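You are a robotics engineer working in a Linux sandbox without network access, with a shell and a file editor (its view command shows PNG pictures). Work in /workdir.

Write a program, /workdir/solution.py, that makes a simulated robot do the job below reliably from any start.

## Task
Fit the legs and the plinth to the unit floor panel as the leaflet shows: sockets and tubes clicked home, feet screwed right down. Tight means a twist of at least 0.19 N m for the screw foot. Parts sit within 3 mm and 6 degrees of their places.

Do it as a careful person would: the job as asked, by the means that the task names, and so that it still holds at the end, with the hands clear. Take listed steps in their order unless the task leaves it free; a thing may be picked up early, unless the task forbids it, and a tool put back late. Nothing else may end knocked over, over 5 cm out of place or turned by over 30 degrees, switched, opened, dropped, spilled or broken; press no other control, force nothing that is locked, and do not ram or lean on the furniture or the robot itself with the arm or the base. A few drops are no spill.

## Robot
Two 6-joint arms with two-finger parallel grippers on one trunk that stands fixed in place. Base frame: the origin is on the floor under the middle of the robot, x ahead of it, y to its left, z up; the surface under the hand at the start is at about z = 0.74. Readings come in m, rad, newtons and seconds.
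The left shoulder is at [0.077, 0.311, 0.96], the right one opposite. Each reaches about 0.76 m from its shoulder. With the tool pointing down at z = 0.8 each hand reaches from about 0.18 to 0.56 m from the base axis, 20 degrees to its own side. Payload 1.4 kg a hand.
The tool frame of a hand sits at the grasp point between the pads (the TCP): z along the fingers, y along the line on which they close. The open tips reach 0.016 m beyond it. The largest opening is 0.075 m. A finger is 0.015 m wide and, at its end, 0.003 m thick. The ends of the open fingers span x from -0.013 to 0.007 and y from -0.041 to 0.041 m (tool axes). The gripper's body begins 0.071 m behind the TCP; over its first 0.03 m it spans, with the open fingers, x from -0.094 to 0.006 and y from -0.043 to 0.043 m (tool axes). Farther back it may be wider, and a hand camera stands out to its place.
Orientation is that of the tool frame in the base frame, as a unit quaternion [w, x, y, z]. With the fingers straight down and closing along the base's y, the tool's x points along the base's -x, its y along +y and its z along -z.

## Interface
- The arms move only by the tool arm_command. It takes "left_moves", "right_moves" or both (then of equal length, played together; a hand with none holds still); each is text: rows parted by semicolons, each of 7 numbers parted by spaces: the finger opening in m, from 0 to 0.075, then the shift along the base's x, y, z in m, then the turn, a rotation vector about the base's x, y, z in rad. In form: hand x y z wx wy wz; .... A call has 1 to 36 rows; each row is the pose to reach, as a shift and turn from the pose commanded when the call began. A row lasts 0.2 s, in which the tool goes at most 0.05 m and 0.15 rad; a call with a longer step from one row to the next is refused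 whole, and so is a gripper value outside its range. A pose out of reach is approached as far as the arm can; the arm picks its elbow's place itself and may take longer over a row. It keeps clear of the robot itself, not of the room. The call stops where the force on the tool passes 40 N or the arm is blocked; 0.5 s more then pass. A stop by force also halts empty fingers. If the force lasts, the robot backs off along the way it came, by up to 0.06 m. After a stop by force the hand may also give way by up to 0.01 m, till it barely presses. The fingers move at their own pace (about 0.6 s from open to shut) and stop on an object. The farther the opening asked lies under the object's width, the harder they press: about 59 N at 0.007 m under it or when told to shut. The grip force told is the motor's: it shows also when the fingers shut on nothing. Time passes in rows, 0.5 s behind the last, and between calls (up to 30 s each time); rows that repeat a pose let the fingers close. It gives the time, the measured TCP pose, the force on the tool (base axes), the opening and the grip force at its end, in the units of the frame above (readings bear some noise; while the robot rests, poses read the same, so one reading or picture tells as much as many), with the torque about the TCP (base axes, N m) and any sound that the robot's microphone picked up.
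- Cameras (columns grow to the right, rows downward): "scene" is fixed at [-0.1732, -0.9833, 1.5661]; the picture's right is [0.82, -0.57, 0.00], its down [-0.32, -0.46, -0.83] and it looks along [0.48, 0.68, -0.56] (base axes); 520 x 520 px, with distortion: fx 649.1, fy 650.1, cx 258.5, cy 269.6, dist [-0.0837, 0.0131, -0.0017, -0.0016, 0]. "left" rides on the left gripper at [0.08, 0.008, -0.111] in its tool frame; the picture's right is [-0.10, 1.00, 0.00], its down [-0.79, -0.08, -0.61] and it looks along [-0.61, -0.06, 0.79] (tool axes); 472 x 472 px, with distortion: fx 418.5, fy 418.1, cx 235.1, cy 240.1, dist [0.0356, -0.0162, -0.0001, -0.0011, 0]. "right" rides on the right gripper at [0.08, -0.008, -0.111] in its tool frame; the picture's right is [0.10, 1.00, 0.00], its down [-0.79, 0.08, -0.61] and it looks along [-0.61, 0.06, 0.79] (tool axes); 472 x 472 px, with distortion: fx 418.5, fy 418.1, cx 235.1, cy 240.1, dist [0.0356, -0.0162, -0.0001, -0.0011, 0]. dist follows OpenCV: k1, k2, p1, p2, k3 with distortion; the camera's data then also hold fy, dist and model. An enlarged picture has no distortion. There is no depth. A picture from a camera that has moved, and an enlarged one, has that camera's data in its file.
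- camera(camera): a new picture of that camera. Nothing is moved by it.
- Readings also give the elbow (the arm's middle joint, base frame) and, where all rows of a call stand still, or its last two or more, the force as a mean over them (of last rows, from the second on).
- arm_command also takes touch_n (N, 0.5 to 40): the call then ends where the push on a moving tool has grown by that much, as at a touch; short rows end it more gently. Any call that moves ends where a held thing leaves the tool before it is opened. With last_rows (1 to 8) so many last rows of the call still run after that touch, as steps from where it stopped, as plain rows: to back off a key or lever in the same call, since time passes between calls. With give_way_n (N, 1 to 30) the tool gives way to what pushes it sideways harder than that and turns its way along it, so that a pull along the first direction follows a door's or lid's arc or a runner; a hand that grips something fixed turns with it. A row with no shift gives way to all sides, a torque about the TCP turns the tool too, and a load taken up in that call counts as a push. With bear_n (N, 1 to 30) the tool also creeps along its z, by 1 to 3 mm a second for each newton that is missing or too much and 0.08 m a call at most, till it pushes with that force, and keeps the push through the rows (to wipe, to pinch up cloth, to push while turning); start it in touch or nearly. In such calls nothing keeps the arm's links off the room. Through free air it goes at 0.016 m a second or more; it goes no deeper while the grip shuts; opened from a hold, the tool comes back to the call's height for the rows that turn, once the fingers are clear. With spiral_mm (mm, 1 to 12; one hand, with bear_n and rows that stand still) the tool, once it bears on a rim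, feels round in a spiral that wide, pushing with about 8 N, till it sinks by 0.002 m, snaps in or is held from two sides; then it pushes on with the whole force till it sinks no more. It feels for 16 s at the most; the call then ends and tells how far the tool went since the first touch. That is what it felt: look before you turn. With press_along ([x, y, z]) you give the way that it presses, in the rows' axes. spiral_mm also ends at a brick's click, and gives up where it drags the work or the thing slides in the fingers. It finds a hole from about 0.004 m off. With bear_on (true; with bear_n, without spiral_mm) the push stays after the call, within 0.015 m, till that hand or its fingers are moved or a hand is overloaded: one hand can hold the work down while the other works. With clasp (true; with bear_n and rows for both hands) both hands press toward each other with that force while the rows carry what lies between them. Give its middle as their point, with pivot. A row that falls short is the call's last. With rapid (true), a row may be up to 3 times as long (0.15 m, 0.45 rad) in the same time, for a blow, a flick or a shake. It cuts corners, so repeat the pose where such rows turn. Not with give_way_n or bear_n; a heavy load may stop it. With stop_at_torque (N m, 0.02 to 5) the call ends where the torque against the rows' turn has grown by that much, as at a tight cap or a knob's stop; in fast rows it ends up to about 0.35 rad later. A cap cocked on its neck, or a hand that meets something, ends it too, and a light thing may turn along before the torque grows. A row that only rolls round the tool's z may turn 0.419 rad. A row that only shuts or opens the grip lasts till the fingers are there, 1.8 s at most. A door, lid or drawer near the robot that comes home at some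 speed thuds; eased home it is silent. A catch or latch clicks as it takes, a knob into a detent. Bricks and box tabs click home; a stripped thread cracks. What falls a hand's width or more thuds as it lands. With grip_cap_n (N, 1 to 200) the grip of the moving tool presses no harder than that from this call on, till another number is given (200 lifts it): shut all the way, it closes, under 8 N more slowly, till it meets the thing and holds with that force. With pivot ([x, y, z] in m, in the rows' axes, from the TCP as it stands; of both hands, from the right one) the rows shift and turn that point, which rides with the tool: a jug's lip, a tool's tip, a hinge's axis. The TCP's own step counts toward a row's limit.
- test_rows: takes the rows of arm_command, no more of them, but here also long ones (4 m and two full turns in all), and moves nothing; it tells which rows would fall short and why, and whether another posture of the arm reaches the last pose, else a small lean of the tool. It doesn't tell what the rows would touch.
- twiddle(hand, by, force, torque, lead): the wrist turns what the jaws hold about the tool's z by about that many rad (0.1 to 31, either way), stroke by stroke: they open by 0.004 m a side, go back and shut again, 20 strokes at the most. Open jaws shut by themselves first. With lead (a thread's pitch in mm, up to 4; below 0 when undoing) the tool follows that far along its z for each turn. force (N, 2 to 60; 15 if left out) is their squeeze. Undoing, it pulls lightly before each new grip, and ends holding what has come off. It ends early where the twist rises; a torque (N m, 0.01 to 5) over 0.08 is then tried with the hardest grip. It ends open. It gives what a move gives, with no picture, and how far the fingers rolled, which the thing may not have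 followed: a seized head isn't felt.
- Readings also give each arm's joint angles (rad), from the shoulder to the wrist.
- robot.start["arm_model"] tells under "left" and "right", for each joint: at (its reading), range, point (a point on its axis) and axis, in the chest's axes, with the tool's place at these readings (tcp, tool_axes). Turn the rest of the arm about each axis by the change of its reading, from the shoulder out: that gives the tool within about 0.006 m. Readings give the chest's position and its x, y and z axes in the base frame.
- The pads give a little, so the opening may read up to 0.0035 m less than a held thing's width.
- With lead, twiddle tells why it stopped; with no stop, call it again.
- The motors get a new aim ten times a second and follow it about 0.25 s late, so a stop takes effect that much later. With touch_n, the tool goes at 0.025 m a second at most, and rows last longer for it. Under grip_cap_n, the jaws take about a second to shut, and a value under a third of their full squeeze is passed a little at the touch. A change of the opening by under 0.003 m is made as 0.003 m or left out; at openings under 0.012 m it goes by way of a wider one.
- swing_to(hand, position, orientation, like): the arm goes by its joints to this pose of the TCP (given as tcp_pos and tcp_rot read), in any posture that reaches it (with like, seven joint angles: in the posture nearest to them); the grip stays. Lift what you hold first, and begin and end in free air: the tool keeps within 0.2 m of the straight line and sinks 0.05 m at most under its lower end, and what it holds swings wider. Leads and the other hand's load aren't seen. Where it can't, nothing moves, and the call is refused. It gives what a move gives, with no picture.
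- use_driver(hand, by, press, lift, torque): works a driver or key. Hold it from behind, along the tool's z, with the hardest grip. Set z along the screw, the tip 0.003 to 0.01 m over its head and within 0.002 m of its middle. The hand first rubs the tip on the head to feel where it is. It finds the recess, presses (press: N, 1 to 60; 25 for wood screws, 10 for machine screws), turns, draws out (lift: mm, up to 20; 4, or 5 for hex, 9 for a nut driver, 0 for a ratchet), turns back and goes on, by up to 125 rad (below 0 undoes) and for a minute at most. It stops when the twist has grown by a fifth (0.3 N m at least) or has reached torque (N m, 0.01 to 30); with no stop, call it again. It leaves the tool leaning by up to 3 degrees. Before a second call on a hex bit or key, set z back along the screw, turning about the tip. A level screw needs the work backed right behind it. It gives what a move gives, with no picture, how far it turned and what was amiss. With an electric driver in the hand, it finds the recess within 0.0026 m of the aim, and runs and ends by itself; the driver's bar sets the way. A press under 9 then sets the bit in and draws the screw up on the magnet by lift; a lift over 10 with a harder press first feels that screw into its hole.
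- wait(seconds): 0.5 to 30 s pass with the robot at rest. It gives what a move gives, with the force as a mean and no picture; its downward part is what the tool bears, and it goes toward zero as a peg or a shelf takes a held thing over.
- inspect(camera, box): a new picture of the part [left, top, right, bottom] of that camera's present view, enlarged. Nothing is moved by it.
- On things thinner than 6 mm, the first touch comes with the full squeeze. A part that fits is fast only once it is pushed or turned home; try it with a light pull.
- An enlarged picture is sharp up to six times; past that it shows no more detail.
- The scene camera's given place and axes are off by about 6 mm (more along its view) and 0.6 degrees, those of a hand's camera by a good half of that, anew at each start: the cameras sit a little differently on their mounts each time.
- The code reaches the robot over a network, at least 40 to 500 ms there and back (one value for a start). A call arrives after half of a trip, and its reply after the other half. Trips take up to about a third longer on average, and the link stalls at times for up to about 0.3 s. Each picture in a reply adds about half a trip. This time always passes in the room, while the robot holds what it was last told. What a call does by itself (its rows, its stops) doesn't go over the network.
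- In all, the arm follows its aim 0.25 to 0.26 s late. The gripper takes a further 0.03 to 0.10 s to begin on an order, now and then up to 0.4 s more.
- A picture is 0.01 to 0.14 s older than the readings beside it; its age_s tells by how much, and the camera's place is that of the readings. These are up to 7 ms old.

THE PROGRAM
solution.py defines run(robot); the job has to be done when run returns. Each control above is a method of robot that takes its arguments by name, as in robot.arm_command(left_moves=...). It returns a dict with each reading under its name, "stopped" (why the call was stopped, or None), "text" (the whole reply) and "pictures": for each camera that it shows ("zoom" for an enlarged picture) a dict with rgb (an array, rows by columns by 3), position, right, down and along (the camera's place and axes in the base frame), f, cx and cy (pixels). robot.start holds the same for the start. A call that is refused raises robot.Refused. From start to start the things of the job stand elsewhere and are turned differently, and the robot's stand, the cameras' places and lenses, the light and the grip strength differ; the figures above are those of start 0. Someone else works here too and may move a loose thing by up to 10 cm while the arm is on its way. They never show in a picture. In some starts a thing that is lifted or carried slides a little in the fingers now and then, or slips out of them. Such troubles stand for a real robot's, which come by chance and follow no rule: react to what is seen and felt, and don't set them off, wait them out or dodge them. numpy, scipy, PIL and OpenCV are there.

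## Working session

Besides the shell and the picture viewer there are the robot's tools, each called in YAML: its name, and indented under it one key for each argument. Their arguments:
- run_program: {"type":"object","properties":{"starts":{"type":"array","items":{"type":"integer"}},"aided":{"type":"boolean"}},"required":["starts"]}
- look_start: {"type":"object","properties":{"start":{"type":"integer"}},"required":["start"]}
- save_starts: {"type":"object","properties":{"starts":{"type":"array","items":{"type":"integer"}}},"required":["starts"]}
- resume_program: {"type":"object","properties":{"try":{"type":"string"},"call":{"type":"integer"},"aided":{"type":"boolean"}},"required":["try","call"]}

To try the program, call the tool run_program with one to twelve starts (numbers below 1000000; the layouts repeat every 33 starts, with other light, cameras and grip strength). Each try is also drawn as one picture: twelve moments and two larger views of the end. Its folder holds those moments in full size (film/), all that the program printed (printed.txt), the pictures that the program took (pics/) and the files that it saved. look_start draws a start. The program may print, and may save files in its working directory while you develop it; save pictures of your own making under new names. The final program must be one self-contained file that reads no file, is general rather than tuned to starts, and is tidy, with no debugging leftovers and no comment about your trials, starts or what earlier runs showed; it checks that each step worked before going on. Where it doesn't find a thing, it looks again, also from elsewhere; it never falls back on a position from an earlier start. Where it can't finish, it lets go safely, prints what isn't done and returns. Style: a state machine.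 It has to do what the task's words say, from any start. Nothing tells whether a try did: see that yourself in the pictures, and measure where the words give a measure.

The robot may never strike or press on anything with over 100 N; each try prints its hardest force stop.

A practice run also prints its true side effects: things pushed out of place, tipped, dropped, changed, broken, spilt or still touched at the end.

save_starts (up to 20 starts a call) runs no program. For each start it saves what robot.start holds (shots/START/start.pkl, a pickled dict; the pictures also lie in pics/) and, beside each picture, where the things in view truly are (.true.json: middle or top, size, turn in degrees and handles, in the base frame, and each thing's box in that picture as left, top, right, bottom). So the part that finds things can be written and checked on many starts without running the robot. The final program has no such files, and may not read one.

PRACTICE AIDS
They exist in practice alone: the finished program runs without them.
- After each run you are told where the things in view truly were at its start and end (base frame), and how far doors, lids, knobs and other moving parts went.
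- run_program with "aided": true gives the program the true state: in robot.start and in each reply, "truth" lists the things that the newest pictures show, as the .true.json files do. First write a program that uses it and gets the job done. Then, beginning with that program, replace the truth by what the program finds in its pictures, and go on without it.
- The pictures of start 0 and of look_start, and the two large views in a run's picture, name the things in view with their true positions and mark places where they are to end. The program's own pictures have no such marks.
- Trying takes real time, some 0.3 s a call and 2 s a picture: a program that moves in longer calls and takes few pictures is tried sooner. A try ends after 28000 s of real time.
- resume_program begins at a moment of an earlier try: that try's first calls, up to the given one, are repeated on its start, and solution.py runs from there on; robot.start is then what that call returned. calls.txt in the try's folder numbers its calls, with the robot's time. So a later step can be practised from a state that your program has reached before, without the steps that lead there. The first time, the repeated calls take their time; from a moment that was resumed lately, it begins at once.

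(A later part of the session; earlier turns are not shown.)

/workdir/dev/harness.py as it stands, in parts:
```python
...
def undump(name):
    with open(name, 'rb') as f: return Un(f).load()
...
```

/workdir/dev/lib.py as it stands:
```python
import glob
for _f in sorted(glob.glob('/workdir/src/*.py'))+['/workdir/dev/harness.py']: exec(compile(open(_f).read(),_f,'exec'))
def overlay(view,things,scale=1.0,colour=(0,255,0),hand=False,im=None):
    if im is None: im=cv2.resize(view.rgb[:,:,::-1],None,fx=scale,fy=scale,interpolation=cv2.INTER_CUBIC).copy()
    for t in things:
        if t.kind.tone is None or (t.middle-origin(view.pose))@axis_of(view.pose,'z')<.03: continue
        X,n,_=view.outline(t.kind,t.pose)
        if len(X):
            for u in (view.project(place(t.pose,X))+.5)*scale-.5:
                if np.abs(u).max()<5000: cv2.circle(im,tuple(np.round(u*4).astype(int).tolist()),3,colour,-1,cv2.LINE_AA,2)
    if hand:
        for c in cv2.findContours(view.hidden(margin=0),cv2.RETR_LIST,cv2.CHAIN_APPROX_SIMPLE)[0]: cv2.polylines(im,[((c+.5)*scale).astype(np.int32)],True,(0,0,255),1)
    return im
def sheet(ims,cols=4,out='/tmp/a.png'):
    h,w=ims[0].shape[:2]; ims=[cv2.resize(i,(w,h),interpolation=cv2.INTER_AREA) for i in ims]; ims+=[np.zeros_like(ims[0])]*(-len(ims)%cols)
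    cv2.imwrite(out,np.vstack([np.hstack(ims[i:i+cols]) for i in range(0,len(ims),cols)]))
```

```bash
cd /workdir && cat src/80_plinth.py src/90_job.py; cat dev/harness.py dev/build.sh
```

```text
# ---------------------------------------------------------------- hanging the plinth

PINS = np.array([(-0.105, -0.0095, 0.0263), (0.105, -0.0095, 0.0263)])
PIN_DEPTH = 0.0137
PLINTH_GRIP = 30
EYE = np.array([(0, 0.037, 0.016)])
LEG = Kind("leg", "black", SOCKET.pieces[1:] + [Drum(16, 40, 116), Drum(27.2, 115.3, 128.8, foot=(0.2, 0.2), crown=(7, 1.6))])
RESTS = np.array([shift(x, 0.097) for x in (-0.03, 0.03)] + [shift(y=y) @ spin("z", -np.pi / 2) for y in (-0.04, 0, 0.04)])


def grips_at_end(side):
    """Grips on one end of the plinth, with their widths and drawbacks. The hand may come askew, to reach farther."""
    heights, tilts, skews = grid([0.07, 0.08, 0.09, 0.105], np.arange(40, 86, 5) * DEG, np.arange(0, 56, 5) * DEG)
    overlap = 0.022 - 0.013 * skews
    bite = (overlap + 0.016 * np.sin(skews)) / np.cos(skews)
    poses = (shift(side * (0.15 - bite / 2), 0.008, heights) @ spin("z", np.pi / 2 + side * (np.pi / 2 - skews))
             @ shift(overlap / 2) @ pointing(0, tilts) @ shift(0.011, 0, -0.0165))
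    return poses, 0.016 * np.cos(skews) + bite * np.sin(skews), 5 * skews ** 2


def grips_on_top():
    turns, tilts = grid([0, np.pi], np.arange(-20, 61, 5) * DEG)
    return shift(0, 0.008, 0.104) @ pointing(turns, tilts) @ shift(*-PAD), np.full(len(tilts), 0.016), 4 + tilts ** 2


def plinth_way(start, end, things):
    """Poses that lead from over one pose of the plinth to over another, as low as the things allow."""
    skin = np.column_stack(grid(np.linspace(-0.15, 0.15, 21), (-0.012, 0.016), (0.005, 0.06, 0.12)))
    for height in (TABLE + 0.045, TABLE + 0.165):
        first, last = (moved(pose, (height - pose[2, 3]) * UP) for pose in (start, end))
        way = np.concatenate([first[None], glide(first, last, 0.015)])
        if room_around(place(way, skin), 0, [thing for thing in things if thing.kind is FOOT]).min() > 0.003:
            break
    return way


class Carry:
    """The easiest way for one hand or both to bring the plinth from one pose to another, and the doing of it."""

    def __init__(self, rig, start, end, final):
        self.rig, self.goal, self.final = rig, end, final
        things = [thing for thing in rig.things if thing.kind is not PLINTH]
        self.way = plinth_way(start, end @ shift(y=0.012 * final), things)
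        right, left = rig.arms
        self.cost, self.grips, self.widths = np.inf, {}, {}
        for team in ({right: grips_at_end(1), left: grips_at_end(-1)}, {right: grips_on_top()}, {left: grips_on_top()}):
            total, grips, widths = 0.0, {}, {}
            for arm, (poses, spans, drawbacks) in team.items():
                costs = drawbacks + sum(effort(arm, pose @ poses, 0.0, things + [Thing(PLINTH, pose)], spans + 0.014, 0)
                                        for pose in (start, end))
                if final and len(team) > 1:
                    eye = place(inverse(poses @ arm.mount), PINS[[int(arm is right)]] - 0.02 * UP)[:, 0]
                    costs += 1.0 * (np.abs(eye[:, :2]).max(1) > 0.52 * eye[:, 2])
                able = np.flatnonzero(costs < np.inf)
                joints, room = arm.solve(self.way[:, None] @ poses[able])
                gaps = clearance(arm, joints, things, spans[able])
                costs[able[(room.min(0) < 0.02) | (gaps.min(0) < 0.002)]] = np.inf
                total, grips[arm], widths[arm] = total + costs.min(), poses[np.argmin(costs)], spans[np.argmin(costs)]
            if total < self.cost:
                self.cost, self.grips, self.widths = total, grips, widths

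    @property
    def pose(self):
        """Where the hands have the plinth."""
        marks = 0.03 * np.vstack([np.eye(3), -np.eye(3)])
        own, now = (place(np.array(tools), marks).reshape(-1, 3)
                    for tools in (list(self.grips.values()), [arm.tool for arm in self.grips]))
        pose = shift(*now.mean(0))
        pose[:3, :3] = Rotation.align_vectors(now - now.mean(0), own - own.mean(0))[0].as_matrix()
        return pose @ shift(*-own.mean(0))

    def know(self, pose):
        self.plinth.pose = pose
        self.grips = {arm: inverse(pose) @ arm.tool for arm in self.grips}

    def go(self, *poses, step=0.012, yielding=False):
        """Takes the plinth straight from pose to pose."""
        path = np.vstack([glide(start, end, step) for start, end in zip((self.pose,) + poses, poses)])
        for arm in self.grips:
            arm.push = np.zeros(6) if yielding else None
        self.rig.move({arm: arm.solve(path @ grip)[0] for arm, grip in self.grips.items()})
        self.plinth.pose = self.pose

    def take(self, plinth):
        rig, self.plinth, tools = self.rig, plinth, {}
        for arm in rig.arms:
            rig.park(arm)
        for arm, grip in self.grips.items():
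            arm.opening = self.widths[arm] + 0.026
            rig.travel(arm, arm.solve(way_out(plinth.pose @ grip, 0)[1])[0], alone=False)
            relocate(rig, rig.look(arm), plinth)
            tools[arm] = plinth.pose @ grip
        for arm, tool in tools.items():
            rig.slide(arm, way_out(tool, 0)[1], tool, step=0.008)
            rig.settle(arm, tool, 0.002)
            arm.push = np.zeros(6)
        rig.set_jaws({arm: 0.0 for arm in tools}, grip_cap_n=PLINTH_GRIP if len(tools) > 1 else 200)
        say("  shut", [(round(arm.width, 4), round(self.widths[arm], 4), (between(tools[arm], arm.tool) * 1e3).round(0)) for arm in tools])  # dev
        if any(abs(arm.width - self.widths[arm] + 0.001) > 0.006 for arm in tools):
            self.let_go()
            raise Setback("the plinth was missed", plinth.middle)
        self.know(plinth.pose)
        for arm in tools:
            arm.load, arm.held_width = Thing(PLINTH, inverse(self.grips[arm])), arm.width
        self.go(moved(plinth.pose, 0.02 * UP), step=0.006, yielding=True)
        self.go(*self.way[[0, -1]])
        say("  carried", [(round(arm.width, 4), arm.force) for arm in tools], (between(self.way[-1], self.pose) * 1e3).round(1))  # dev

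    def let_go(self):
        for arm in self.grips:
            arm.load = None
        self.rig.set_jaws({arm: self.widths[arm] + 0.014 for arm in self.grips}, grip_cap_n=200)
        for arm in self.grips:
            arm.push = None
            self.rig.slide(arm, way_out(arm.tool, 0)[1], step=0.008)

    def set_down(self, rest):
        self.go(moved(rest, 0.008 * UP))
        self.go(moved(rest, -0.002 * UP), step=0.004, yielding=True)
        self.let_go()

    def watch(self, hole):
        """A picture of the pin over the clip at that hole."""
        if len(self.grips) > 1:
            return self.rig.look(self.rig.arms[1 - hole])
        around = PINS[hole] + np.column_stack(grid((-0.015, 0.015), (-0.008,), (-0.015, 0.005, 0.025)))
        return self.rig.peer(next(arm for arm in self.rig.arms if not arm.load), place(self.pose, around), (0.15, 0.25))

    def sight(self):
        """Looks at both pins. Returns the mouths of the eyes, and where these would be with the clips set straight."""
        rig, start, seen, eyes = self.rig, self.pose, [], []
        for hole in (0, 1):
            view, clip, base = self.watch(hole), rig.fitted(CLIP, hole)[0], rig.seat(SOCKET, hole)
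            others = [part for part in rig.fitted() if part.seat[1] != hole]
            board = best_fit(view, PLINTH, start, [0.002] * 3 + [0.012] * 3, rig.fitted(), place(start, PINS)[hole])
            leg = best_fit(view, LEG, base, [0.003, 0.003, 0.0015, 0.002, 0.002, 0], others + [clip])
            ring = leg.pose @ inverse(base) @ clip.pose
            turned = Fit([view], CLIP, ring, [0.0003] * 3 + [0, 0, 0.05], (8, 4, 2, 2), rig.fitted(TUBE), origin(ring))
            say("  sight", hole, "board", (between(start, board.pose) * 1e3).round(0), board.matched, round(board.share, 2), (board.doubt[:3] * 1e3).round(1),  # dev
                "leg", (between(base, leg.pose)[:3] * 1e3).round(1), leg.matched, round(leg.share, 2), "clip", (between(ring, turned.pose) * 1e3).round(0), turned.matched)  # dev
            keep(f"pin{hole}", view, [Thing(PLINTH, board.pose), Thing(LEG, leg.pose), Thing(CLIP, turned.pose)])  # dev
            if min(board.share, leg.share) < 0.3:
                raise Setback("the plinth and the legs are not where they were")
            seen.append(board.pose)
            straight = leg.pose @ shift(z=SEATS[CLIP][0])
            eyes.append(place(np.array([turned.pose, straight]), EYE)[:, 0] - place(board.pose, PINS)[hole])
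        self.know(twisted(seen[0], between(*seen) / 2, origin(seen[0])))
        return np.swapaxes(eyes, 0, 1) + place(self.pose, PINS)

    def over(self, points, offsets):
        """The upright pose that has the pins at the points, each off by so much along the panel's axes."""
        first, second = points + np.array(offsets) @ self.goal[:3, :3].T
        along = (second - first) / norm(second - first)
        return (shift(*(first + second) / 2) @ spin("z", np.arctan2(along[1], along[0])) @ spin("y", -np.arcsin(along[2]))
                @ shift(*-PINS.mean(0)))

    def hang(self):
        """Dabs each pin on its eye until it sinks in, then sets the plinth straight and stands it on the panel."""
        self.go(moved(self.goal @ shift(y=0.012), (PIN_DEPTH + HOVER) * UP))
        eyes = self.sight()[0]
        sunk, searches = np.zeros(2, bool), [Search(0.0015) for _ in PINS]
        offsets, apart = np.zeros((2, 3)), (np.diff(eyes, axis=0) @ self.goal[:3, 0])[0] - norm(PINS[1] - PINS[0])
        for _ in range(20):
            lead = int(sunk[0])
            offsets[lead, :2] = searches[lead].aim()
            offsets[1 - lead, 0] = offsets[lead, 0] + apart * (2 * lead - 1)
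            offsets[:, 2] = np.where(sunk, -0.008, 0.006)
            self.go(self.over(eyes, offsets), step=0.006, yielding=sunk.any())
            offsets[:, 2] = -0.009
            self.go(self.over(eyes, offsets), step=0.004, yielding=True)
            misses = (place(self.pose, PINS) - eyes) @ self.goal[:3, :3]
            sunk = misses[:, 2] < -0.0045
            say("  peck", lead, (searches[lead].wish * 1e3).round(1), (misses * 1e3).round(1).tolist(), sunk, [arm.force for arm in self.grips])  # dev
            if KEEP and len(self.grips) > 1: [keep(f"peck{k}", self.watch(k), [Thing(PLINTH, self.pose)]) for k in (0, 1)]  # dev
            if sunk.all():
                break
            if not sunk[lead]:
                searches[lead].missed(misses[lead, :2])
            offsets[:, :2] = misses[:, :2]
            offsets[:, 2] = np.where(sunk, -0.008, 0.006)
            self.go(self.over(eyes, offsets), step=0.005, yielding=True)
        else:
            self.go(self.over(eyes, [(0, 0, HOVER)] * 2), step=0.005)
            raise Setback("the plinth's pins did not go in")
        for _ in range(4):
            straight = self.sight()[1]
            aside = np.mean((straight - place(self.pose, PINS)) @ self.goal[:3, 0])
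            say("  aside", round(aside * 1e3, 1), ((place(self.pose, PINS) - straight) @ self.goal[:3, :3] * 1e3).round(1).tolist())  # dev
            if abs(aside) < 0.0012:
                break
            self.go(self.pose @ shift(aside), step=0.002)
        self.go(moved(self.pose, (straight[:, 2].mean() - PIN_DEPTH - 0.003 - place(self.pose, PINS)[:, 2].mean()) * UP),
                step=0.004, yielding=True)
        self.let_go()


def look_at_plinth(rig, plinth):
    """Takes the plinth's pose, and the panel's beside it, from a wide view."""
    points = place(plinth.pose, np.column_stack(grid(np.linspace(-0.16, 0.16, 7), (-0.02,), (0.01, 0.06, 0.13))))
    arm = min(rig.arms, key=lambda arm: norm(plinth.middle - 0.1 * axis_of(plinth.pose, "y") - arm.base))
    view = rig.peer(arm, points, (0.3, 0.42))
    relocate(rig, view, plinth)
    return view


def plan_carry(rig, plinth):
    """The first Carry toward the plinth's seat: straight there, or to a rest on the panel for a new grip."""
    seat = rig.seat(PLINTH, 0)
    direct = Carry(rig, plinth.pose, seat, True)
    ways = [(direct.cost, direct)]
    for rest in rig.panel.pose @ RESTS if direct.cost > 8 else ():
        first = Carry(rig, plinth.pose, rest, False)
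        if first.cost < np.inf:
            ways.append((first.cost + Carry(rig, rest, seat, True).cost, first))
    cost, carry = min(ways, key=lambda way: way[0])
    if cost == np.inf:
        raise Setback("the plinth cannot be brought to its seat")
    return carry
# ---------------------------------------------------------------- the job

STEPS = [(kind, hole) for kind, count in ((SOCKET, 4), (TUBE, 4), (CLIP, 2), (FOOT, 4), (PLINTH, 1)) for hole in range(count)]


MOST_SETBACKS = 7


class Job:
    """A state machine: each state is a method that returns the name of the next."""

    def __init__(self, robot):
        self.rig = Rig(robot)
        self.state, self.step = "calibrate", STEPS[0]
        self.move = self.carry = self.doubtful = None
        self.views, self.setbacks = [], dict.fromkeys(STEPS, 0)

    def advance(self):
        try:
            self.state = getattr(self, self.state)()
        except (Setback, self.rig.robot.Refused) as setback:
            print(f"{self.state}: {setback}")
            say("SETBACK", self.state, setback)  # dev
            if getattr(setback, "where", None) is not None:
                self.doubtful = setback.where
            self.setbacks[self.step] += 1
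            self.state = "recover" if self.setbacks[self.step] < MOST_SETBACKS else "report" if self.state == "finish" else "finish"

    def undone(self):
        return [step for step in STEPS if not any(part.home for part in self.rig.fitted(*step))]

    def calibrate(self):
        rig, unseen = self.rig, [Thing(UNSEEN, shift()), Thing(UNSEEN_WALL, shift())]
        rig.things, self.views = rig.things[:1] + unseen, []
        for arm in rig.arms:
            arm.opening = 0.012
            views = rig.sweep(arm)
            rig.balance(arm.name, views)
            self.views += views
        table = Map(0.005, TABLE + 0.018)
        panel = moved(table.match(table.wood(self.views), PANEL.pieces[0].half[:2], np.arange(0, 180, 4) * DEG)[1], table.height * UP)
        points = origin(panel) + np.column_stack(grid((-0.03, 0.02), (-0.05, 0, 0.05), [0]))
        for arm in rig.arms[::-1]:
            self.views += rig.tour(arm, varied(viewpoints(arm, points, (0.26, 0.42), rig.things, 3000, margin=0.012), 12))
        panel, errors = calibrate(rig.arms, self.views, panel)
        say("calibrated", origin(panel).round(3), round(heading(panel) / DEG), len(errors), np.percentile(errors, [50, 90]).round(1))  # dev
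        rig.panel = Thing(PANEL, panel)
        rig.things = rig.obstacles(*unseen) + [rig.panel, Thing(ROOM, shift(*origin(rig.panel.pose)[:2], TABLE))]
        self.table = (origin(rig.panel.pose)[:2] + (0.07, 0), (0.27, 0.64))
        return "survey"

    def survey(self):
        rig, unseen = self.rig, Thing(UNSEEN, shift())
        area = self.table if self.doubtful is None else (self.doubtful[:2], (0.17, 0.17))
        spots = Map(0.04, TABLE + 0.018, area[0], np.array(area[1]) - 0.02).points.reshape(-1, 3)
        rig.things.append(unseen)
        try:
            views = self.views + rig.cover(spots, self.views, 4, rig.arms)
        finally:
            rig.things.remove(unseen)
        rig.things = [thing for thing in rig.things if thing.seat or thing.kind.tone in (None, "wood")
                      or np.any(np.abs(thing.middle[:2] - area[0]) > np.array(area[1]) - 0.04)]
        if not any(thing.kind.name == "holder" for thing in rig.things):
            rig.things += find_boards(views, area, rig.panel.pose)
        wanted = {kind: sum(step[0] is kind for step in STEPS) - sum(thing.kind is kind for thing in rig.things) for kind, _ in STEPS}
        found = find_things(views, area, rig.things, wanted)
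        for tube in (thing for thing in found if thing.kind is TUBE):
            tell_ends(tube, views, [thing for thing in found if thing is not tube])
        say("survey", len(views), sum(wanted.values()) - len(found), "missing", [(thing.kind.name, round(lean_of(thing.pose) / DEG)) for thing in found])  # dev
        if KEEP and sum(wanted.values()) > len(found): dump((views, area, rig.things, wanted, found), f"survey_{SPY.n:04d}.pkl")  # dev
        rig.things += found
        self.views, self.doubtful = [], None
        return "choose"

    def choose(self):
        rig = self.rig
        if not self.undone():
            return "finish"
        self.step = kind, hole = self.undone()[0]
        if rig.fitted(kind, hole):
            return "screw"
        if not rig.loose(kind):
            raise Setback(f"no {kind.name} is in sight")
        if kind is PLINTH:
            return "take_plinth"
        self.move = plan_move(rig.arms, rig.loose(kind), rig.seat(kind, hole), rig.panel.pose, rig.things)
        say("MOVE", kind.name, hole, self.move.arm.name, self.move.part.middle.round(2), round(lean_of(self.move.part.pose) / DEG), "tilt", round(lean_of(self.move.part.pose @ self.move.grip @ spin("x", np.pi)) / DEG), "final" if self.move.final else ("rest", origin(self.move.goal).round(2), round(lean_of(self.move.goal) / DEG)), round(self.move.cost, 1))  # dev
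        return "take"

    def take(self):
        if not take(self.rig, self.move):
            return "choose"
        return "insert" if self.move.final else "set_down"

    def set_down(self):
        set_down(self.rig, self.move.arm, self.move.goal)
        return "choose"

    def insert(self):
        insert(self.rig, self.move.arm, self.step[1])
        return "choose"

    def screw(self):
        arm = screw_down(self.rig, self.rig.fitted(*self.step)[0])
        self.rig.find_panel([arm])
        verdict(self.rig, arm, self.rig.fitted(*self.step)[0])  # dev
        return "choose"

    def take_plinth(self):
        plinth = self.rig.loose(PLINTH)[0]
        look_at_plinth(self.rig, plinth)
        self.carry = plan_carry(self.rig, plinth)
        say("CARRY", [f"{a.name} h{g[2,3]:.3f} t{lean_of(g@spin('x',np.pi))/DEG:.0f} m{np.degrees(np.arcsin(abs(g[0,1]))):.0f}" for a, g in self.carry.grips.items()], self.carry.final, round(self.carry.cost, 1))  # dev
        self.carry.take(plinth)
        if self.carry.final:
            return "hang_plinth"
        self.carry.set_down(self.carry.goal)
        return "choose"

    def hang_plinth(self):
        self.carry.hang()
        return "check_plinth"

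    def check_plinth(self):
        rig, plinth = self.rig, self.carry.plinth
        view = look_at_plinth(rig, plinth)
        rig.place_panel(best_fit(view, PANEL, rig.panel.pose, [0.003, 0.003, 0.001, 0.001, 0.001, 0.008], rig.fitted()).pose)
        miss = between(rig.seat(*self.step), plinth.pose)
        say("  plinth off", (miss * 1e3).round(1))  # dev
        verdict(rig, view.arm, Thing(PLINTH, rig.seat(*self.step)))  # dev
        if norm(miss[:3]) > 0.0026 or norm(miss[3:]) > 4 * DEG:
            raise Setback("the plinth is off its seat", plinth.middle)
        plinth.seat, plinth.home = self.step, True
        return "choose"

    def recover(self):
        rig = self.rig
        if not rig.panel:
            return "calibrate"
        holders = [arm for arm in rig.arms if arm.load]
        again = self.setbacks[self.step] % 3 > 0
        if holders and holders[0].load.kind is PLINTH:
            if again and self.carry.final and len(holders) == len(self.carry.grips):
                return "hang_plinth"
            self.empty_hands()
            return "recover"
        for arm in rig.arms:
            rig.back_off(arm)
        rig.find_panel([arm for arm in rig.arms if not arm.load])
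        if holders and again and self.move.final:
            return "insert"
        self.empty_hands()
        return "choose" if holders else "survey"

    def empty_hands(self):
        for arm in self.rig.arms:
            if arm.load and arm.load.kind is PLINTH:
                self.carry.set_down(self.rig.panel.pose @ RESTS[0])
            elif arm.load:
                put_aside(self.rig, arm)

    def finish(self):
        self.empty_hands()
        for arm in self.rig.arms:
            self.rig.back_off(arm)
        for arm in self.rig.arms:
            self.rig.park(arm)
        return "report"

    def report(self):
        names = [f"{kind.name} {hole + 1}" for kind, hole in self.undone()]
        print("not done: " + ", ".join(names) if names else "legs and plinth are fitted")
        say("END", names[:1], sum(self.setbacks.values()), "setbacks")  # dev
        return "done"


def run(robot):
    job = Job(robot)
    while job.state != "done":
        job.advance()

# ================================================================ DEV HARNESS
import pickle, time, os, sys, traceback
np.set_printoptions(precision=4, suppress=True, linewidth=170)
class Spy:
    def __init__(s, robot):
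        s.r = robot; s.start = robot.start; s.Refused = robot.Refused; s.log = []; s.truth = robot.start.get('truth'); s.clock = robot.start.get('clock', 0); s.n0 = 0; s.pics = 0
    def __getattr__(s, name):
        if name.startswith('__'): raise AttributeError(name)
        def call(**kw):
            r = getattr(s.r, name)(**kw)
            d = {k: v for k, v in r.items() if k != 'pictures'}
            s.log.append((name, kw, d)); s.clock = r.get('clock', s.clock); s.reply = r
            if r.get('truth'): s.truth = r['truth']
            if r.get('stopped') or 'out of reach' in r['text'] or 'heard' in r['text']:
                say('  !', name, r.get('stopped'), '|', ' '.join(l for l in r['text'].split('\n') if not l.startswith(('left_', 'right_', 'chest', 'clock', 'left joints', 'right joints')))[:300])
            return r
        return call
    @property
    def n(s): return s.n0 + len(s.log)
SPY = None
def say(*a):
    if SPY is None: return print(*a)
    line = f'[{SPY.n} {SPY.clock:.0f}s] ' + ' '.join(f'{x:.4f}' if isinstance(x, (float, np.floating)) else str(x) for x in a)
    with open('trace.txt', 'a') as f: f.write(line + '\n')
class Pk(pickle.Pickler):
    def persistent_id(s, o):
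        if isinstance(o, Spy): return ('spy',)
        if isinstance(o, np.ndarray) and o.dtype == np.uint8 and o.size > 1e5:
            import hashlib; h = hashlib.md5(o.tobytes()).hexdigest(); f = f'/workdir/cache/{h}.png'
            if not os.path.exists(f): cv2.imwrite(f, o)
            return ('im', f)
        if isinstance(o, type) and o.__name__ in globals() and globals()[o.__name__] is o: return ('g', o.__name__)
        if isinstance(o, Kind):
            for k, v in globals().items():
                if v is o: return ('g', k)
class Un(pickle.Unpickler):
    def persistent_load(s, p): return SPY if p[0] == 'spy' else cv2.imread(p[1], -1) if p[0] == 'im' else globals().get(p[1], Drum)
def dump(o, name):
    with open(name, 'wb') as f: Pk(f).dump(o)
def undump(name):
    with open(name, 'rb') as f: return Un(f).load()
def dev_run(robot, body):
    global SPY
    SPY = Spy(robot); t = time.process_time()
    try: body(SPY)
    except Exception: say(traceback.format_exc()); print(traceback.format_exc()[-600:])
    finally:
        pickle.dump(SPY.log, open('log.pkl', 'wb')); say('cpu', time.process_time() - t)
def true_things(truth, name): return [t for t in truth if name in t['name']]
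HOLDER_ = Kind('holder', 'wood', [Piece((-80, 80), (-80, 80), (-22, 0))])
def things_from_truth(truth, panel):
    tp = true_things(truth, 'panel')[0]
    M = panel @ inverse(shift(*tp['centre'][:2], 0.758) @ spin('z', tp['yaw'] * DEG)); out = []
    for t in truth:
        kind = {'leg socket': SOCKET, 'leg tube': TUBE, 'screw foot': FOOT, 'plinth clip': CLIP, 'short navy plinth': PLINTH, 'leg parts holder': HOLDER_}.get(t['name'])
        if kind is None: continue
        T = M @ shift(*t['centre']) @ spin('z', t['yaw'] * DEG) @ spin('y', t['tilt'] * DEG) @ shift(*-kind.middle)
        out.append(Thing(kind, T))
    return out

KEEP = False
def keep(name, view, things):
    if SPY is not None and KEEP: dump((view, things), f'v_{SPY.n:04d}_{name}.pkl')
def verdict(rig, arm, part):
    if not SPY.truth: return
    rig.look(arm); tp = true_things(SPY.truth, 'panel')
    if tp: SPY.tp = tp[0]
    tp = getattr(SPY, 'tp', None)
    if tp is None: return
    P = shift(*tp['centre'][:2], 0.758) @ spin('z', tp['yaw'] * DEG); want = place(inverse(rig.panel.pose), part.middle[None])[0]
    c = [(norm(place(inverse(P), np.array([t['centre']]))[0] - want), t) for t in SPY.truth if part.kind.name in t['name']]
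    if c:
        t = min(c, key=lambda a: a[0])[1]; say('  TRUE', t['name'], ((place(inverse(P), np.array([t['centre']]))[0] - want) * 1e3).round(1), 'yaw', round(t['yaw'] - tp['yaw']), 'tilt', t['tilt'], 'panel', tp['centre'][:2], tp['yaw'])
def job_body(robot):
    if CK:
        mine = os.path.basename(os.getcwd()).split('_')[1]
        job, robot.n0 = undump('/workdir/runs/' + [c for c in CK.split() if mine + '/' in c][0])
        job.setbacks = dict.fromkeys(STEPS, 0); job.__dict__.setdefault('carry', None); job.rig.__dict__.setdefault('clicks', 0)
        for t in job.rig.things: t.__dict__.setdefault('vote', 1.0)
    else: job = Job(robot)
    job_loop(job, robot)
def job_loop(job, robot):
    while job.state != 'done':
        if job.state in ('choose', 'survey', 'recover', 'hang_plinth', 'check_plinth'): dump((job, robot.n), f'ck_{robot.n:04d}_{job.state}.pkl')
        if eval(STOP): break
        job.advance()
def run(robot): dev_run(robot, job_body)
#!/bin/bash
# usage: build.sh final | build.sh [experiment.py ...]   (env CK=checkpoint, STOP=python expr)
cd /workdir
if [ "$1" = final ]; then python3 - <<'P'
import glob
t='\n\n'.join(open(f).read() for f in sorted(glob.glob('src/*.py')))
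open('solution.py','w').write(''.join(l for l in t.splitlines(True) if not l.rstrip().endswith('# dev')))
P
else (for f in src/*.py; do cat $f; echo; done; cat dev/harness.py; echo "CK='$CK'; STOP='''${STOP:-False}'''; KEEP=${KEEP:-True}"; for f in "$@"; do cat dev/$f; done) > solution.py; fi
python3 -m py_compile solution.py
```

```bash
cd /workdir && CK=029_start0/ck_0901_choose.pkl STOP='sum(job.setbacks.values())>1' dev/build.sh && cat dev/tr.sh dev/see.py dev/x30.py
```

```text
#!/bin/bash
# tr.sh [run folder prefix] [grep pattern]: print traces
cd /workdir/runs; p=${1:-$(ls | tail -1 | cut -c1-3)}
for d in ${p}*; do echo "== $d"; grep -E "${2:-.}" $d/trace.txt | cut -c1-${W:-170}; done
# see.py cols size files... : crops of kept views around the first thing
exec(open('/workdir/dev/lib.py').read())
cols=int(sys.argv[1]); size=float(sys.argv[2]); ims=[]
for f in sys.argv[3:]:
    v,things=undump(f); im=overlay(v,things,2,hand=True)
    if size:
        p=things[0].middle; c=v.project(p[None])[0]; h=size/2*v.focal/norm(p-origin(v.pose)); im=cv2.warpAffine(im,np.float32([[100/h,0,200-200*c[0]/h],[0,100/h,200-200*c[1]/h]]),(400,400))
    else: im=cv2.resize(im,(472,472),interpolation=cv2.INTER_AREA)
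    cv2.putText(im,f.split('runs/')[-1][:-4],(2,14),0,.45,(0,0,255)); ims.append(im)
sheet(ims,cols)
def body(robot):
    job, robot.n0 = undump('/workdir/runs/' + CK); rig = job.rig
    job.setbacks = dict.fromkeys(STEPS, 0); job.carry = None; rig.clicks = 0
    rig.find_panel([rig.arms[0]])
    job_loop(job, robot)
def run(robot): dev_run(robot, body)
```

resume_program:
  try: "029_start0"
  call: 901
  aided: true

```text
start 0: the program ran to its end; ended at 2010 s after 93 calls; force stops 0; side effects: none; picture: runs/030_start0/film.png
truly, at the start (base frame, m): unit floor panel middle [0.501, -0.015, 0.749], turned -88.0 degrees; plinth clip middle [0.542, 0.445, 0.748], turned -51.0 degrees; plinth clip middle [0.399, -0.47, 0.748], turned 49.0 degrees; short navy plinth middle [0.702, -0.009, 0.805], turned -85.0 degrees; leg socket middle [0.483, 0.308, 0.768], turned -93.0 degrees; leg tube middle [0.37, 0.21, 0.756], turned 180.0 degrees; screw foot middle [0.657, 0.243, 0.76], turned 87.0 degrees; leg socket middle [0.472, -0.235, 0.768], turned -90.0 degrees; leg tube middle [0.346, -0.135, 0.756], turned -103.0 degrees; screw foot middle [0.539, -0.442, 0.76], turned -22.0 degrees; leg socket middle [0.479, 0.22, 0.768], turned -93.0 degrees; leg tube middle [0.369, 0.306, 0.756], turned -60.0 degrees; screw foot middle [0.35, 0.388, 0.76], turned -84.0 degrees; leg socket middle [0.472, -0.323, 0.768], turned -90.0 degrees; leg tube middle [0.352, -0.299, 0.756], turned -131.0 degrees; screw foot middle [0.651, -0.26, 0.76], turned -146.0 degrees
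truly, at the end (base frame, m): unit floor panel middle [0.506, -0.022, 0.749], turned -106.0 degrees; plinth clip middle [0.592, 0.061, 0.791], turned -112.0 degrees; plinth clip middle [0.533, -0.141, 0.79], turned -112.0 degrees; short navy plinth middle [0.595, -0.052, 0.82], turned -106.0 degrees; leg socket middle [0.58, 0.065, 0.764], turned -130.0 degrees; leg tube middle [0.404, -0.102, 0.813], turned 123.0 degrees; screw foot middle [0.404, -0.102, 0.867], turned 42.0 degrees; leg socket middle [0.521, -0.136, 0.764], turned -98.0 degrees; leg tube middle [0.58, 0.065, 0.813], turned -129.0 degrees; screw foot middle [0.521, -0.136, 0.867], turned 2.0 degrees; leg socket middle [0.463, 0.1, 0.764], turned -129.0 degrees; leg tube middle [0.463, 0.1, 0.813], turned -156.0 degrees; screw foot middle [0.58, 0.065, 0.867], turned -151.0 degrees; leg socket middle [0.404, -0.102, 0.764], turned -87.0 degrees; leg tube middle [0.521, -0.136, 0.813], turned -178.0 degrees; screw foot middle [0.463, 0.1, 0.867], turned -114.0 degrees
take_plinth: the plinth is not where it was
check_plinth: the plinth is off its seat
```

```bash
cd /workdir; W=220 dev/tr.sh 030; ls runs/030_start0
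```

```text
== 030_start0
[903 1840s]   relocate plinth [ -2.  -4.  -4.  -1. -10.   9.] 173 0.8200
[903 1840s] CARRY ['right h0.099 t75 m30', 'left h0.100 t70 m30'] True 6.1000
[906 1850s]   relocate plinth [ 1.  2. -0.  1.  9. -6.] 81 0.6200
[908 1854s]   relocate plinth [-1. -1. -1.  9.  4.  7.] 75 0.4700
[908 1854s] SETBACK take_plinth the plinth is not where it was
[914 1870s]   find_panel 2 [-1.9 -0.9  0.   0.  -0.  10.8] 0.8700
[952 1933s] survey 18 0 missing [('plinth', 0)]
[955 1943s]   relocate plinth [ -3.  -2.   1.  -8.  -3. -11.] 167 0.8000
[955 1943s] CARRY ['right h0.099 t75 m30', 'left h0.100 t70 m30'] True 6.2000
[958 1952s]   relocate plinth [-0.  0.  0. -2.  7. -7.] 82 0.6000
[960 1958s]   relocate plinth [-1. -2. -1.  8.  4.  5.] 85 0.5100
[969 1973s]   shut [(0.0265, np.float64(0.0272), array([  1.,  -1.,  10.,  -2., -20.,   6.])), (0.0266, np.float64(0.0272), array([-1.,  1., -4., -1.,  4., -0.]))]
[971 1979s]   carried [(0.0237, array([ 6.7, -2.4, -4.5])), (0.0253, array([-12.4,   2.2,  -1.7]))] [ -6.9   1.8 -13.3  -5.   27.5  -9. ]
[973 1980s]   sight 0 board [ 1.  1.  1. -1. -7. 12.] 77 0.4000 [0.1 0.5 0.2] leg [-2.2  6.1 -2.9] 77 0.9200 clip [-0.  0.  0. -0. -0. -0.] 0
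[974 1980s]   sight 1 board [  4.   1.   1. -16.  -4. -10.] 71 0.4400 [0.4 0.6 0.2] leg [-0.4 -0.5 -0.7] 55 0.7900 clip [0. 0. 0. 0. 0. 0.] 0
[976 1985s]   peck 0 [0. 0.] [[0.6, -2.2, -8.8], [-6.6, -1.9, -7.4]] [ True  True] [array([ 0.1, -2.4,  1.3]), array([ 5.4,  2.7, -0.4])]
[979 1985s]   sight 0 board [-2. -1. -1. 10. -6.  8.] 48 0.5600 [0.2 0.9 0.3] leg [-4.5 -5.3  2.5] 80 0.8200 clip [-0.  0. -0. -0. -0.  9.] 4
[980 1985s]   sight 1 board [ 1.  2. -1. -9. -3. -3.] 58 0.6200 [0.4 0.6 0.5] leg [-1.   2.2 -0.2] 63 0.7900 clip [0. 0. 0. 0. 0. 0.] 0
[980 1985s]   aside 7.5000 [[-9.6, -3.1, -14.5], [-5.5, -0.9, -8.8]]
[982 1988s]   sight 0 board [-1. -1.  1.  9. -2.  0.] 51 0.6100 [0.2 0.7 0.3] leg [-4.1 -5.1  2.3] 78 0.8100 clip [ 0.  0. -0. -0.  0. 19.] 5
[983 1988s]   sight 1 board [  2.   1.   1. -10.   8.  -4.] 60 0.6300 [0.3 0.4 0.2] leg [-0.2  0.8  0.2] 63 0.7300 clip [0. 0. 0. 0. 0. 0.] 0
[983 1988s]   aside 5.0000 [[-6.5, -2.5, -14.3], [-3.5, -0.8, -8.2]]
[985 1991s]   sight 0 board [-1. -0.  0. 10. -7.  4.] 43 0.4900 [0.2 1.  0.3] leg [-3.5 -0.6 -0.6] 69 0.7400 clip [ 0.  0. -0. -0.  0. 29.] 11
[986 1991s]   sight 1 board [  2.   1.  -0. -11.   4.  -4.] 65 0.6700 [0.4 0.4 0.2] leg [-0.1  1.5  1.4] 72 0.7700 clip [0. 0. 0. 0. 0. 0.] 0
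[986 1991s]   aside 0.5000 [[-0.9, -1.1, -9.6], [-0.1, -1.0, -8.7]]
[993 2009s]   relocate plinth [  1.  -1.  -3.  -5. -14.   2.] 120 0.8300
[993 2009s]   plinth off [ 17.8  -9.8   0.8 -28.5 -30.3 -13.2]
[994 2009s]   TRUE short navy plinth [ 4.3 -1.5  2. ] yaw 0 tilt 2 panel [0.506, -0.022] -106.0000
[994 2009s] SETBACK check_plinth the plinth is off its seat
[994 2009s] cpu 6.7335
calls.txt
ck_0901_choose.pkl
ck_0908_recover.pkl
ck_0914_survey.pkl
ck_0952_choose.pkl
ck_0971_hang_plinth.pkl
ck_0990_check_plinth.pkl
ck_0994_recover.pkl
film
film.png
log.pkl
pics
printed.txt
solution.py
trace.txt
v_0903_relocate.pkl
v_0906_relocate.pkl
v_0908_relocate.pkl
v_0914_wide0.pkl
v_0914_wide1.pkl
v_0955_relocate.pkl
v_0958_relocate.pkl
v_0960_relocate.pkl
v_0973_pin0.pkl
v_0974_pin1.pkl
v_0977_peck0.pkl
v_0978_peck1.pkl
v_0979_pin0.pkl
v_0980_pin1.pkl
v_0982_pin0.pkl
v_0983_pin1.pkl
v_0985_pin0.pkl
v_0986_pin1.pkl
v_0993_relocate.pkl
```

View /workdir/runs/030_start0/film.png

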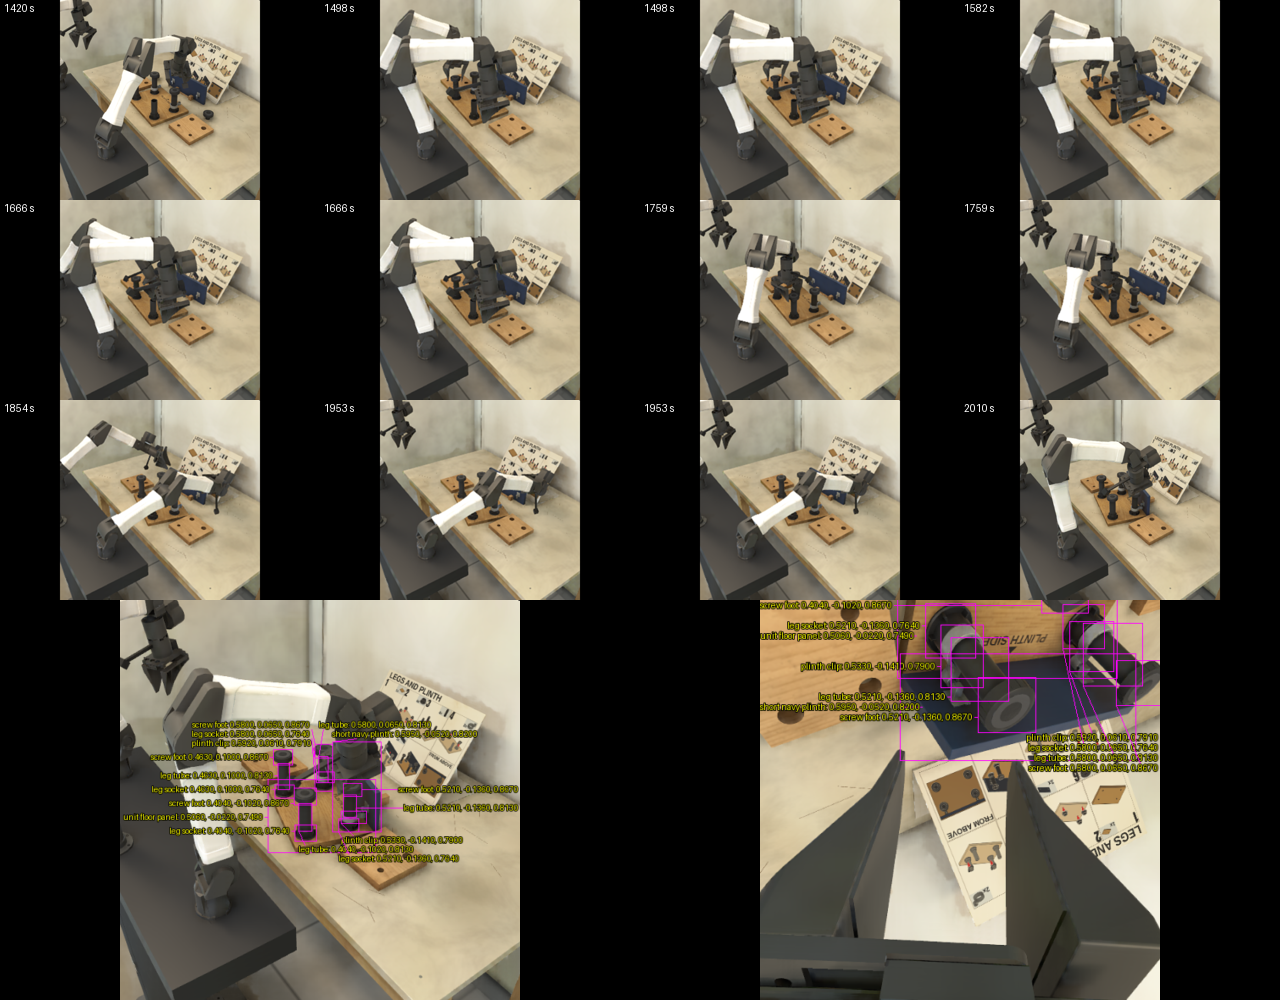

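```bash
cd /workdir && python3 dev/see.py 3 0 runs/030_start0/v_0973_pin0.pkl runs/030_start0/v_0974_pin1.pkl runs/030_start0/v_0979_pin0.pkl runs/030_start0/v_0980_pin1.pkl runs/030_start0/v_0985_pin0.pkl runs/030_start0/v_0986_pin1.pkl runs/030_start0/v_0958_relocate.pkl runs/030_start0/v_0960_relocate.pkl runs/030_start0/v_0993_relocate.pkl; cat dev/lib.py
```

```text
import glob
for _f in sorted(glob.glob('/workdir/src/*.py'))+['/workdir/dev/harness.py']: exec(compile(open(_f).read(),_f,'exec'))
def overlay(view,things,scale=1.0,colour=(0,255,0),hand=False,im=None):
    if im is None: im=cv2.resize(view.rgb[:,:,::-1],None,fx=scale,fy=scale,interpolation=cv2.INTER_CUBIC).copy()
    for t in things:
        if t.kind.tone is None or (t.middle-origin(view.pose))@axis_of(view.pose,'z')<.03: continue
        X,n,_=view.outline(t.kind,t.pose)
        if len(X):
            for u in (view.project(place(t.pose,X))+.5)*scale-.5:
                if np.abs(u).max()<5000: cv2.circle(im,tuple(np.round(u*4).astype(int).tolist()),3,colour,-1,cv2.LINE_AA,2)
    if hand:
        for c in cv2.findContours(view.hidden(margin=0),cv2.RETR_LIST,cv2.CHAIN_APPROX_SIMPLE)[0]: cv2.polylines(im,[((c+.5)*scale).astype(np.int32)],True,(0,0,255),1)
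    return im
def sheet(ims,cols=4,out='/tmp/a.png'):
    h,w=ims[0].shape[:2]; ims=[cv2.resize(i,(w,h),interpolation=cv2.INTER_AREA) for i in ims]; ims+=[np.zeros_like(ims[0])]*(-len(ims)%cols)
    cv2.imwrite(out,np.vstack([np.hstack(ims[i:i+cols]) for i in range(0,len(ims),cols)]))
```

View /tmp/a.png

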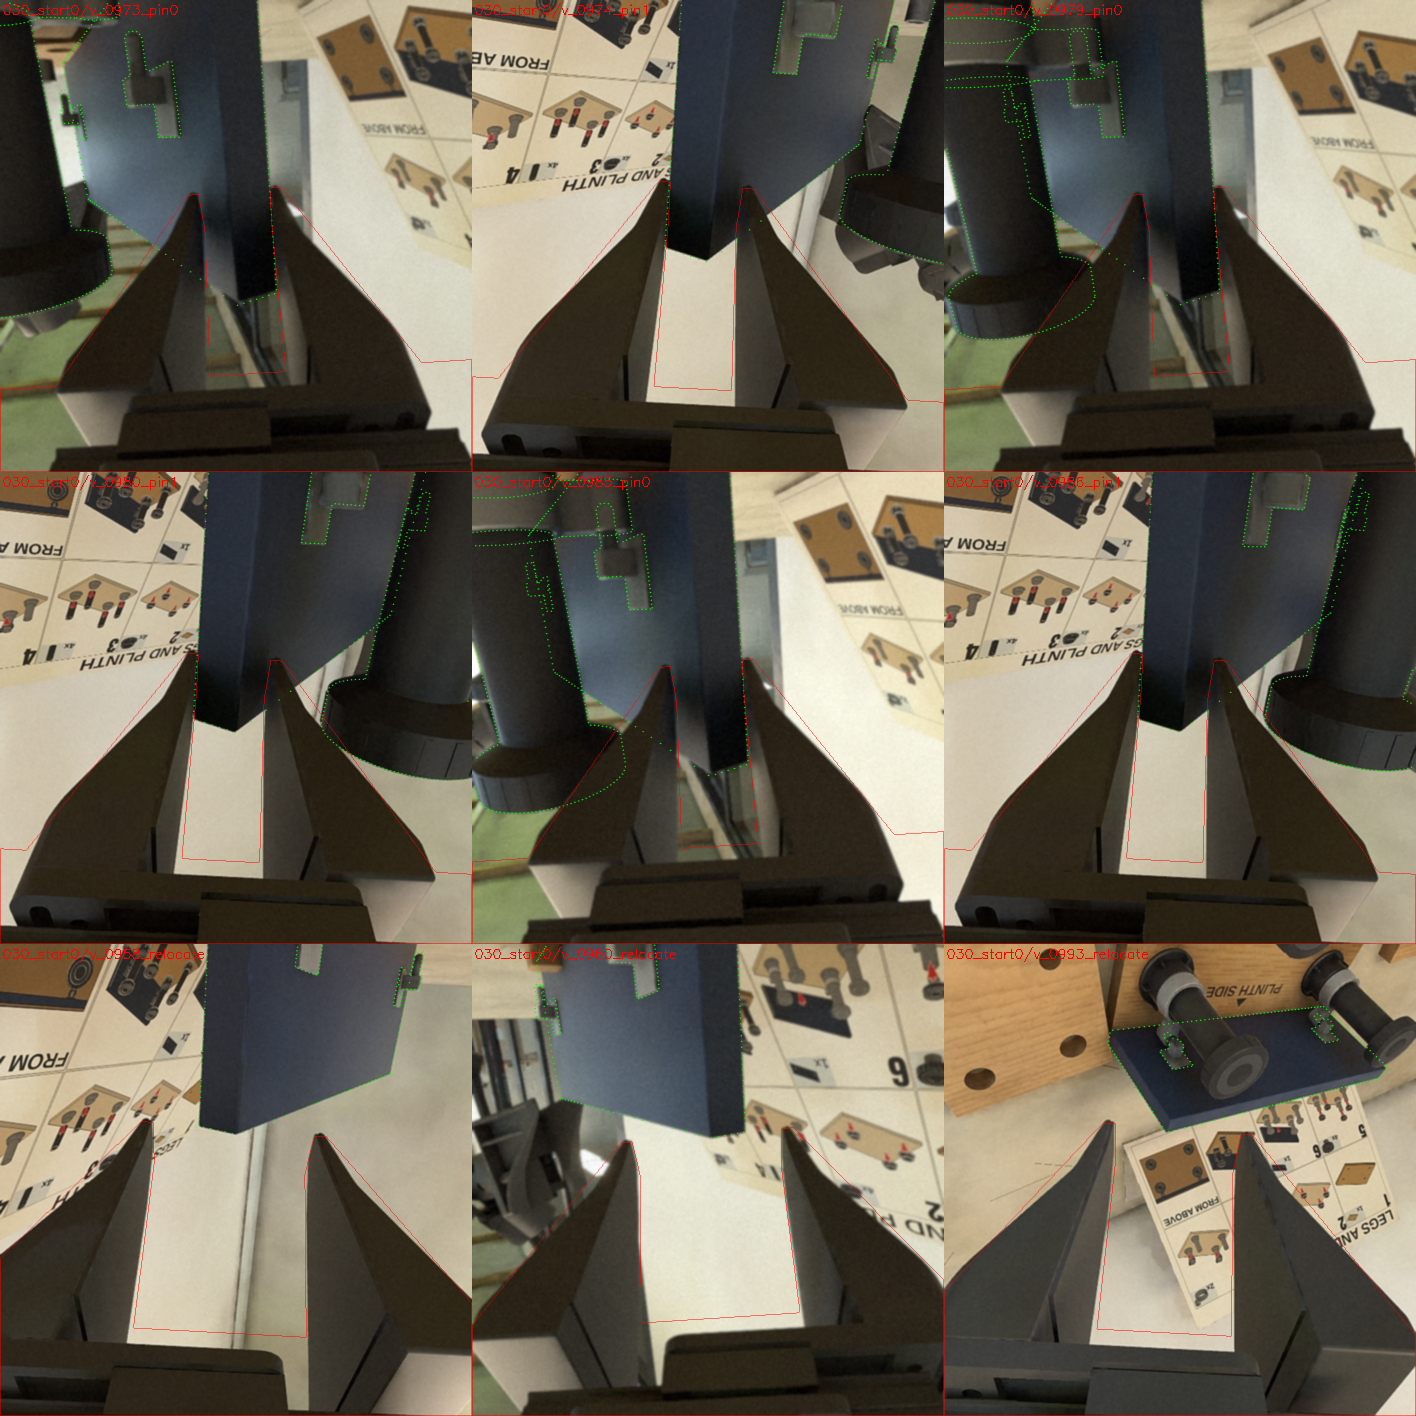

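```bash
cd /workdir && python3 - <<'P'
exec(open('/workdir/dev/lib.py').read())
v,things=undump('runs/030_start0/v_0993_relocate.pkl')
im=v.rgb[:200,140:,::-1]
im=(255*(im/255.)**0.6).astype(np.uint8)
cv2.imwrite('/tmp/a.png',cv2.resize(im,None,fx=4,fy=4,interpolation=cv2.INTER_CUBIC))
P
ls runs/030_start0/film runs/030_start0/pics | tail -30; cat runs/030_start0/printed.txt | head
```

```text
1059_zoom.json
1059_zoom.png
1066_zoom.json
1066_zoom.png
1067_zoom.json
1067_zoom.png
972_zoom.json
972_zoom.png
974_zoom.json
974_zoom.png
977_zoom.json
977_zoom.png
980_zoom.json
980_zoom.png
983_zoom.json
983_zoom.png
986_zoom.json
986_zoom.png
989_zoom.json
989_zoom.png
991_zoom.json
991_zoom.png
993_zoom.json
993_zoom.png
995_zoom.json
995_zoom.png
997_zoom.json
997_zoom.png
999_zoom.json
999_zoom.png
take_plinth: the plinth is not where it was
check_plinth: the plinth is off its seat
```

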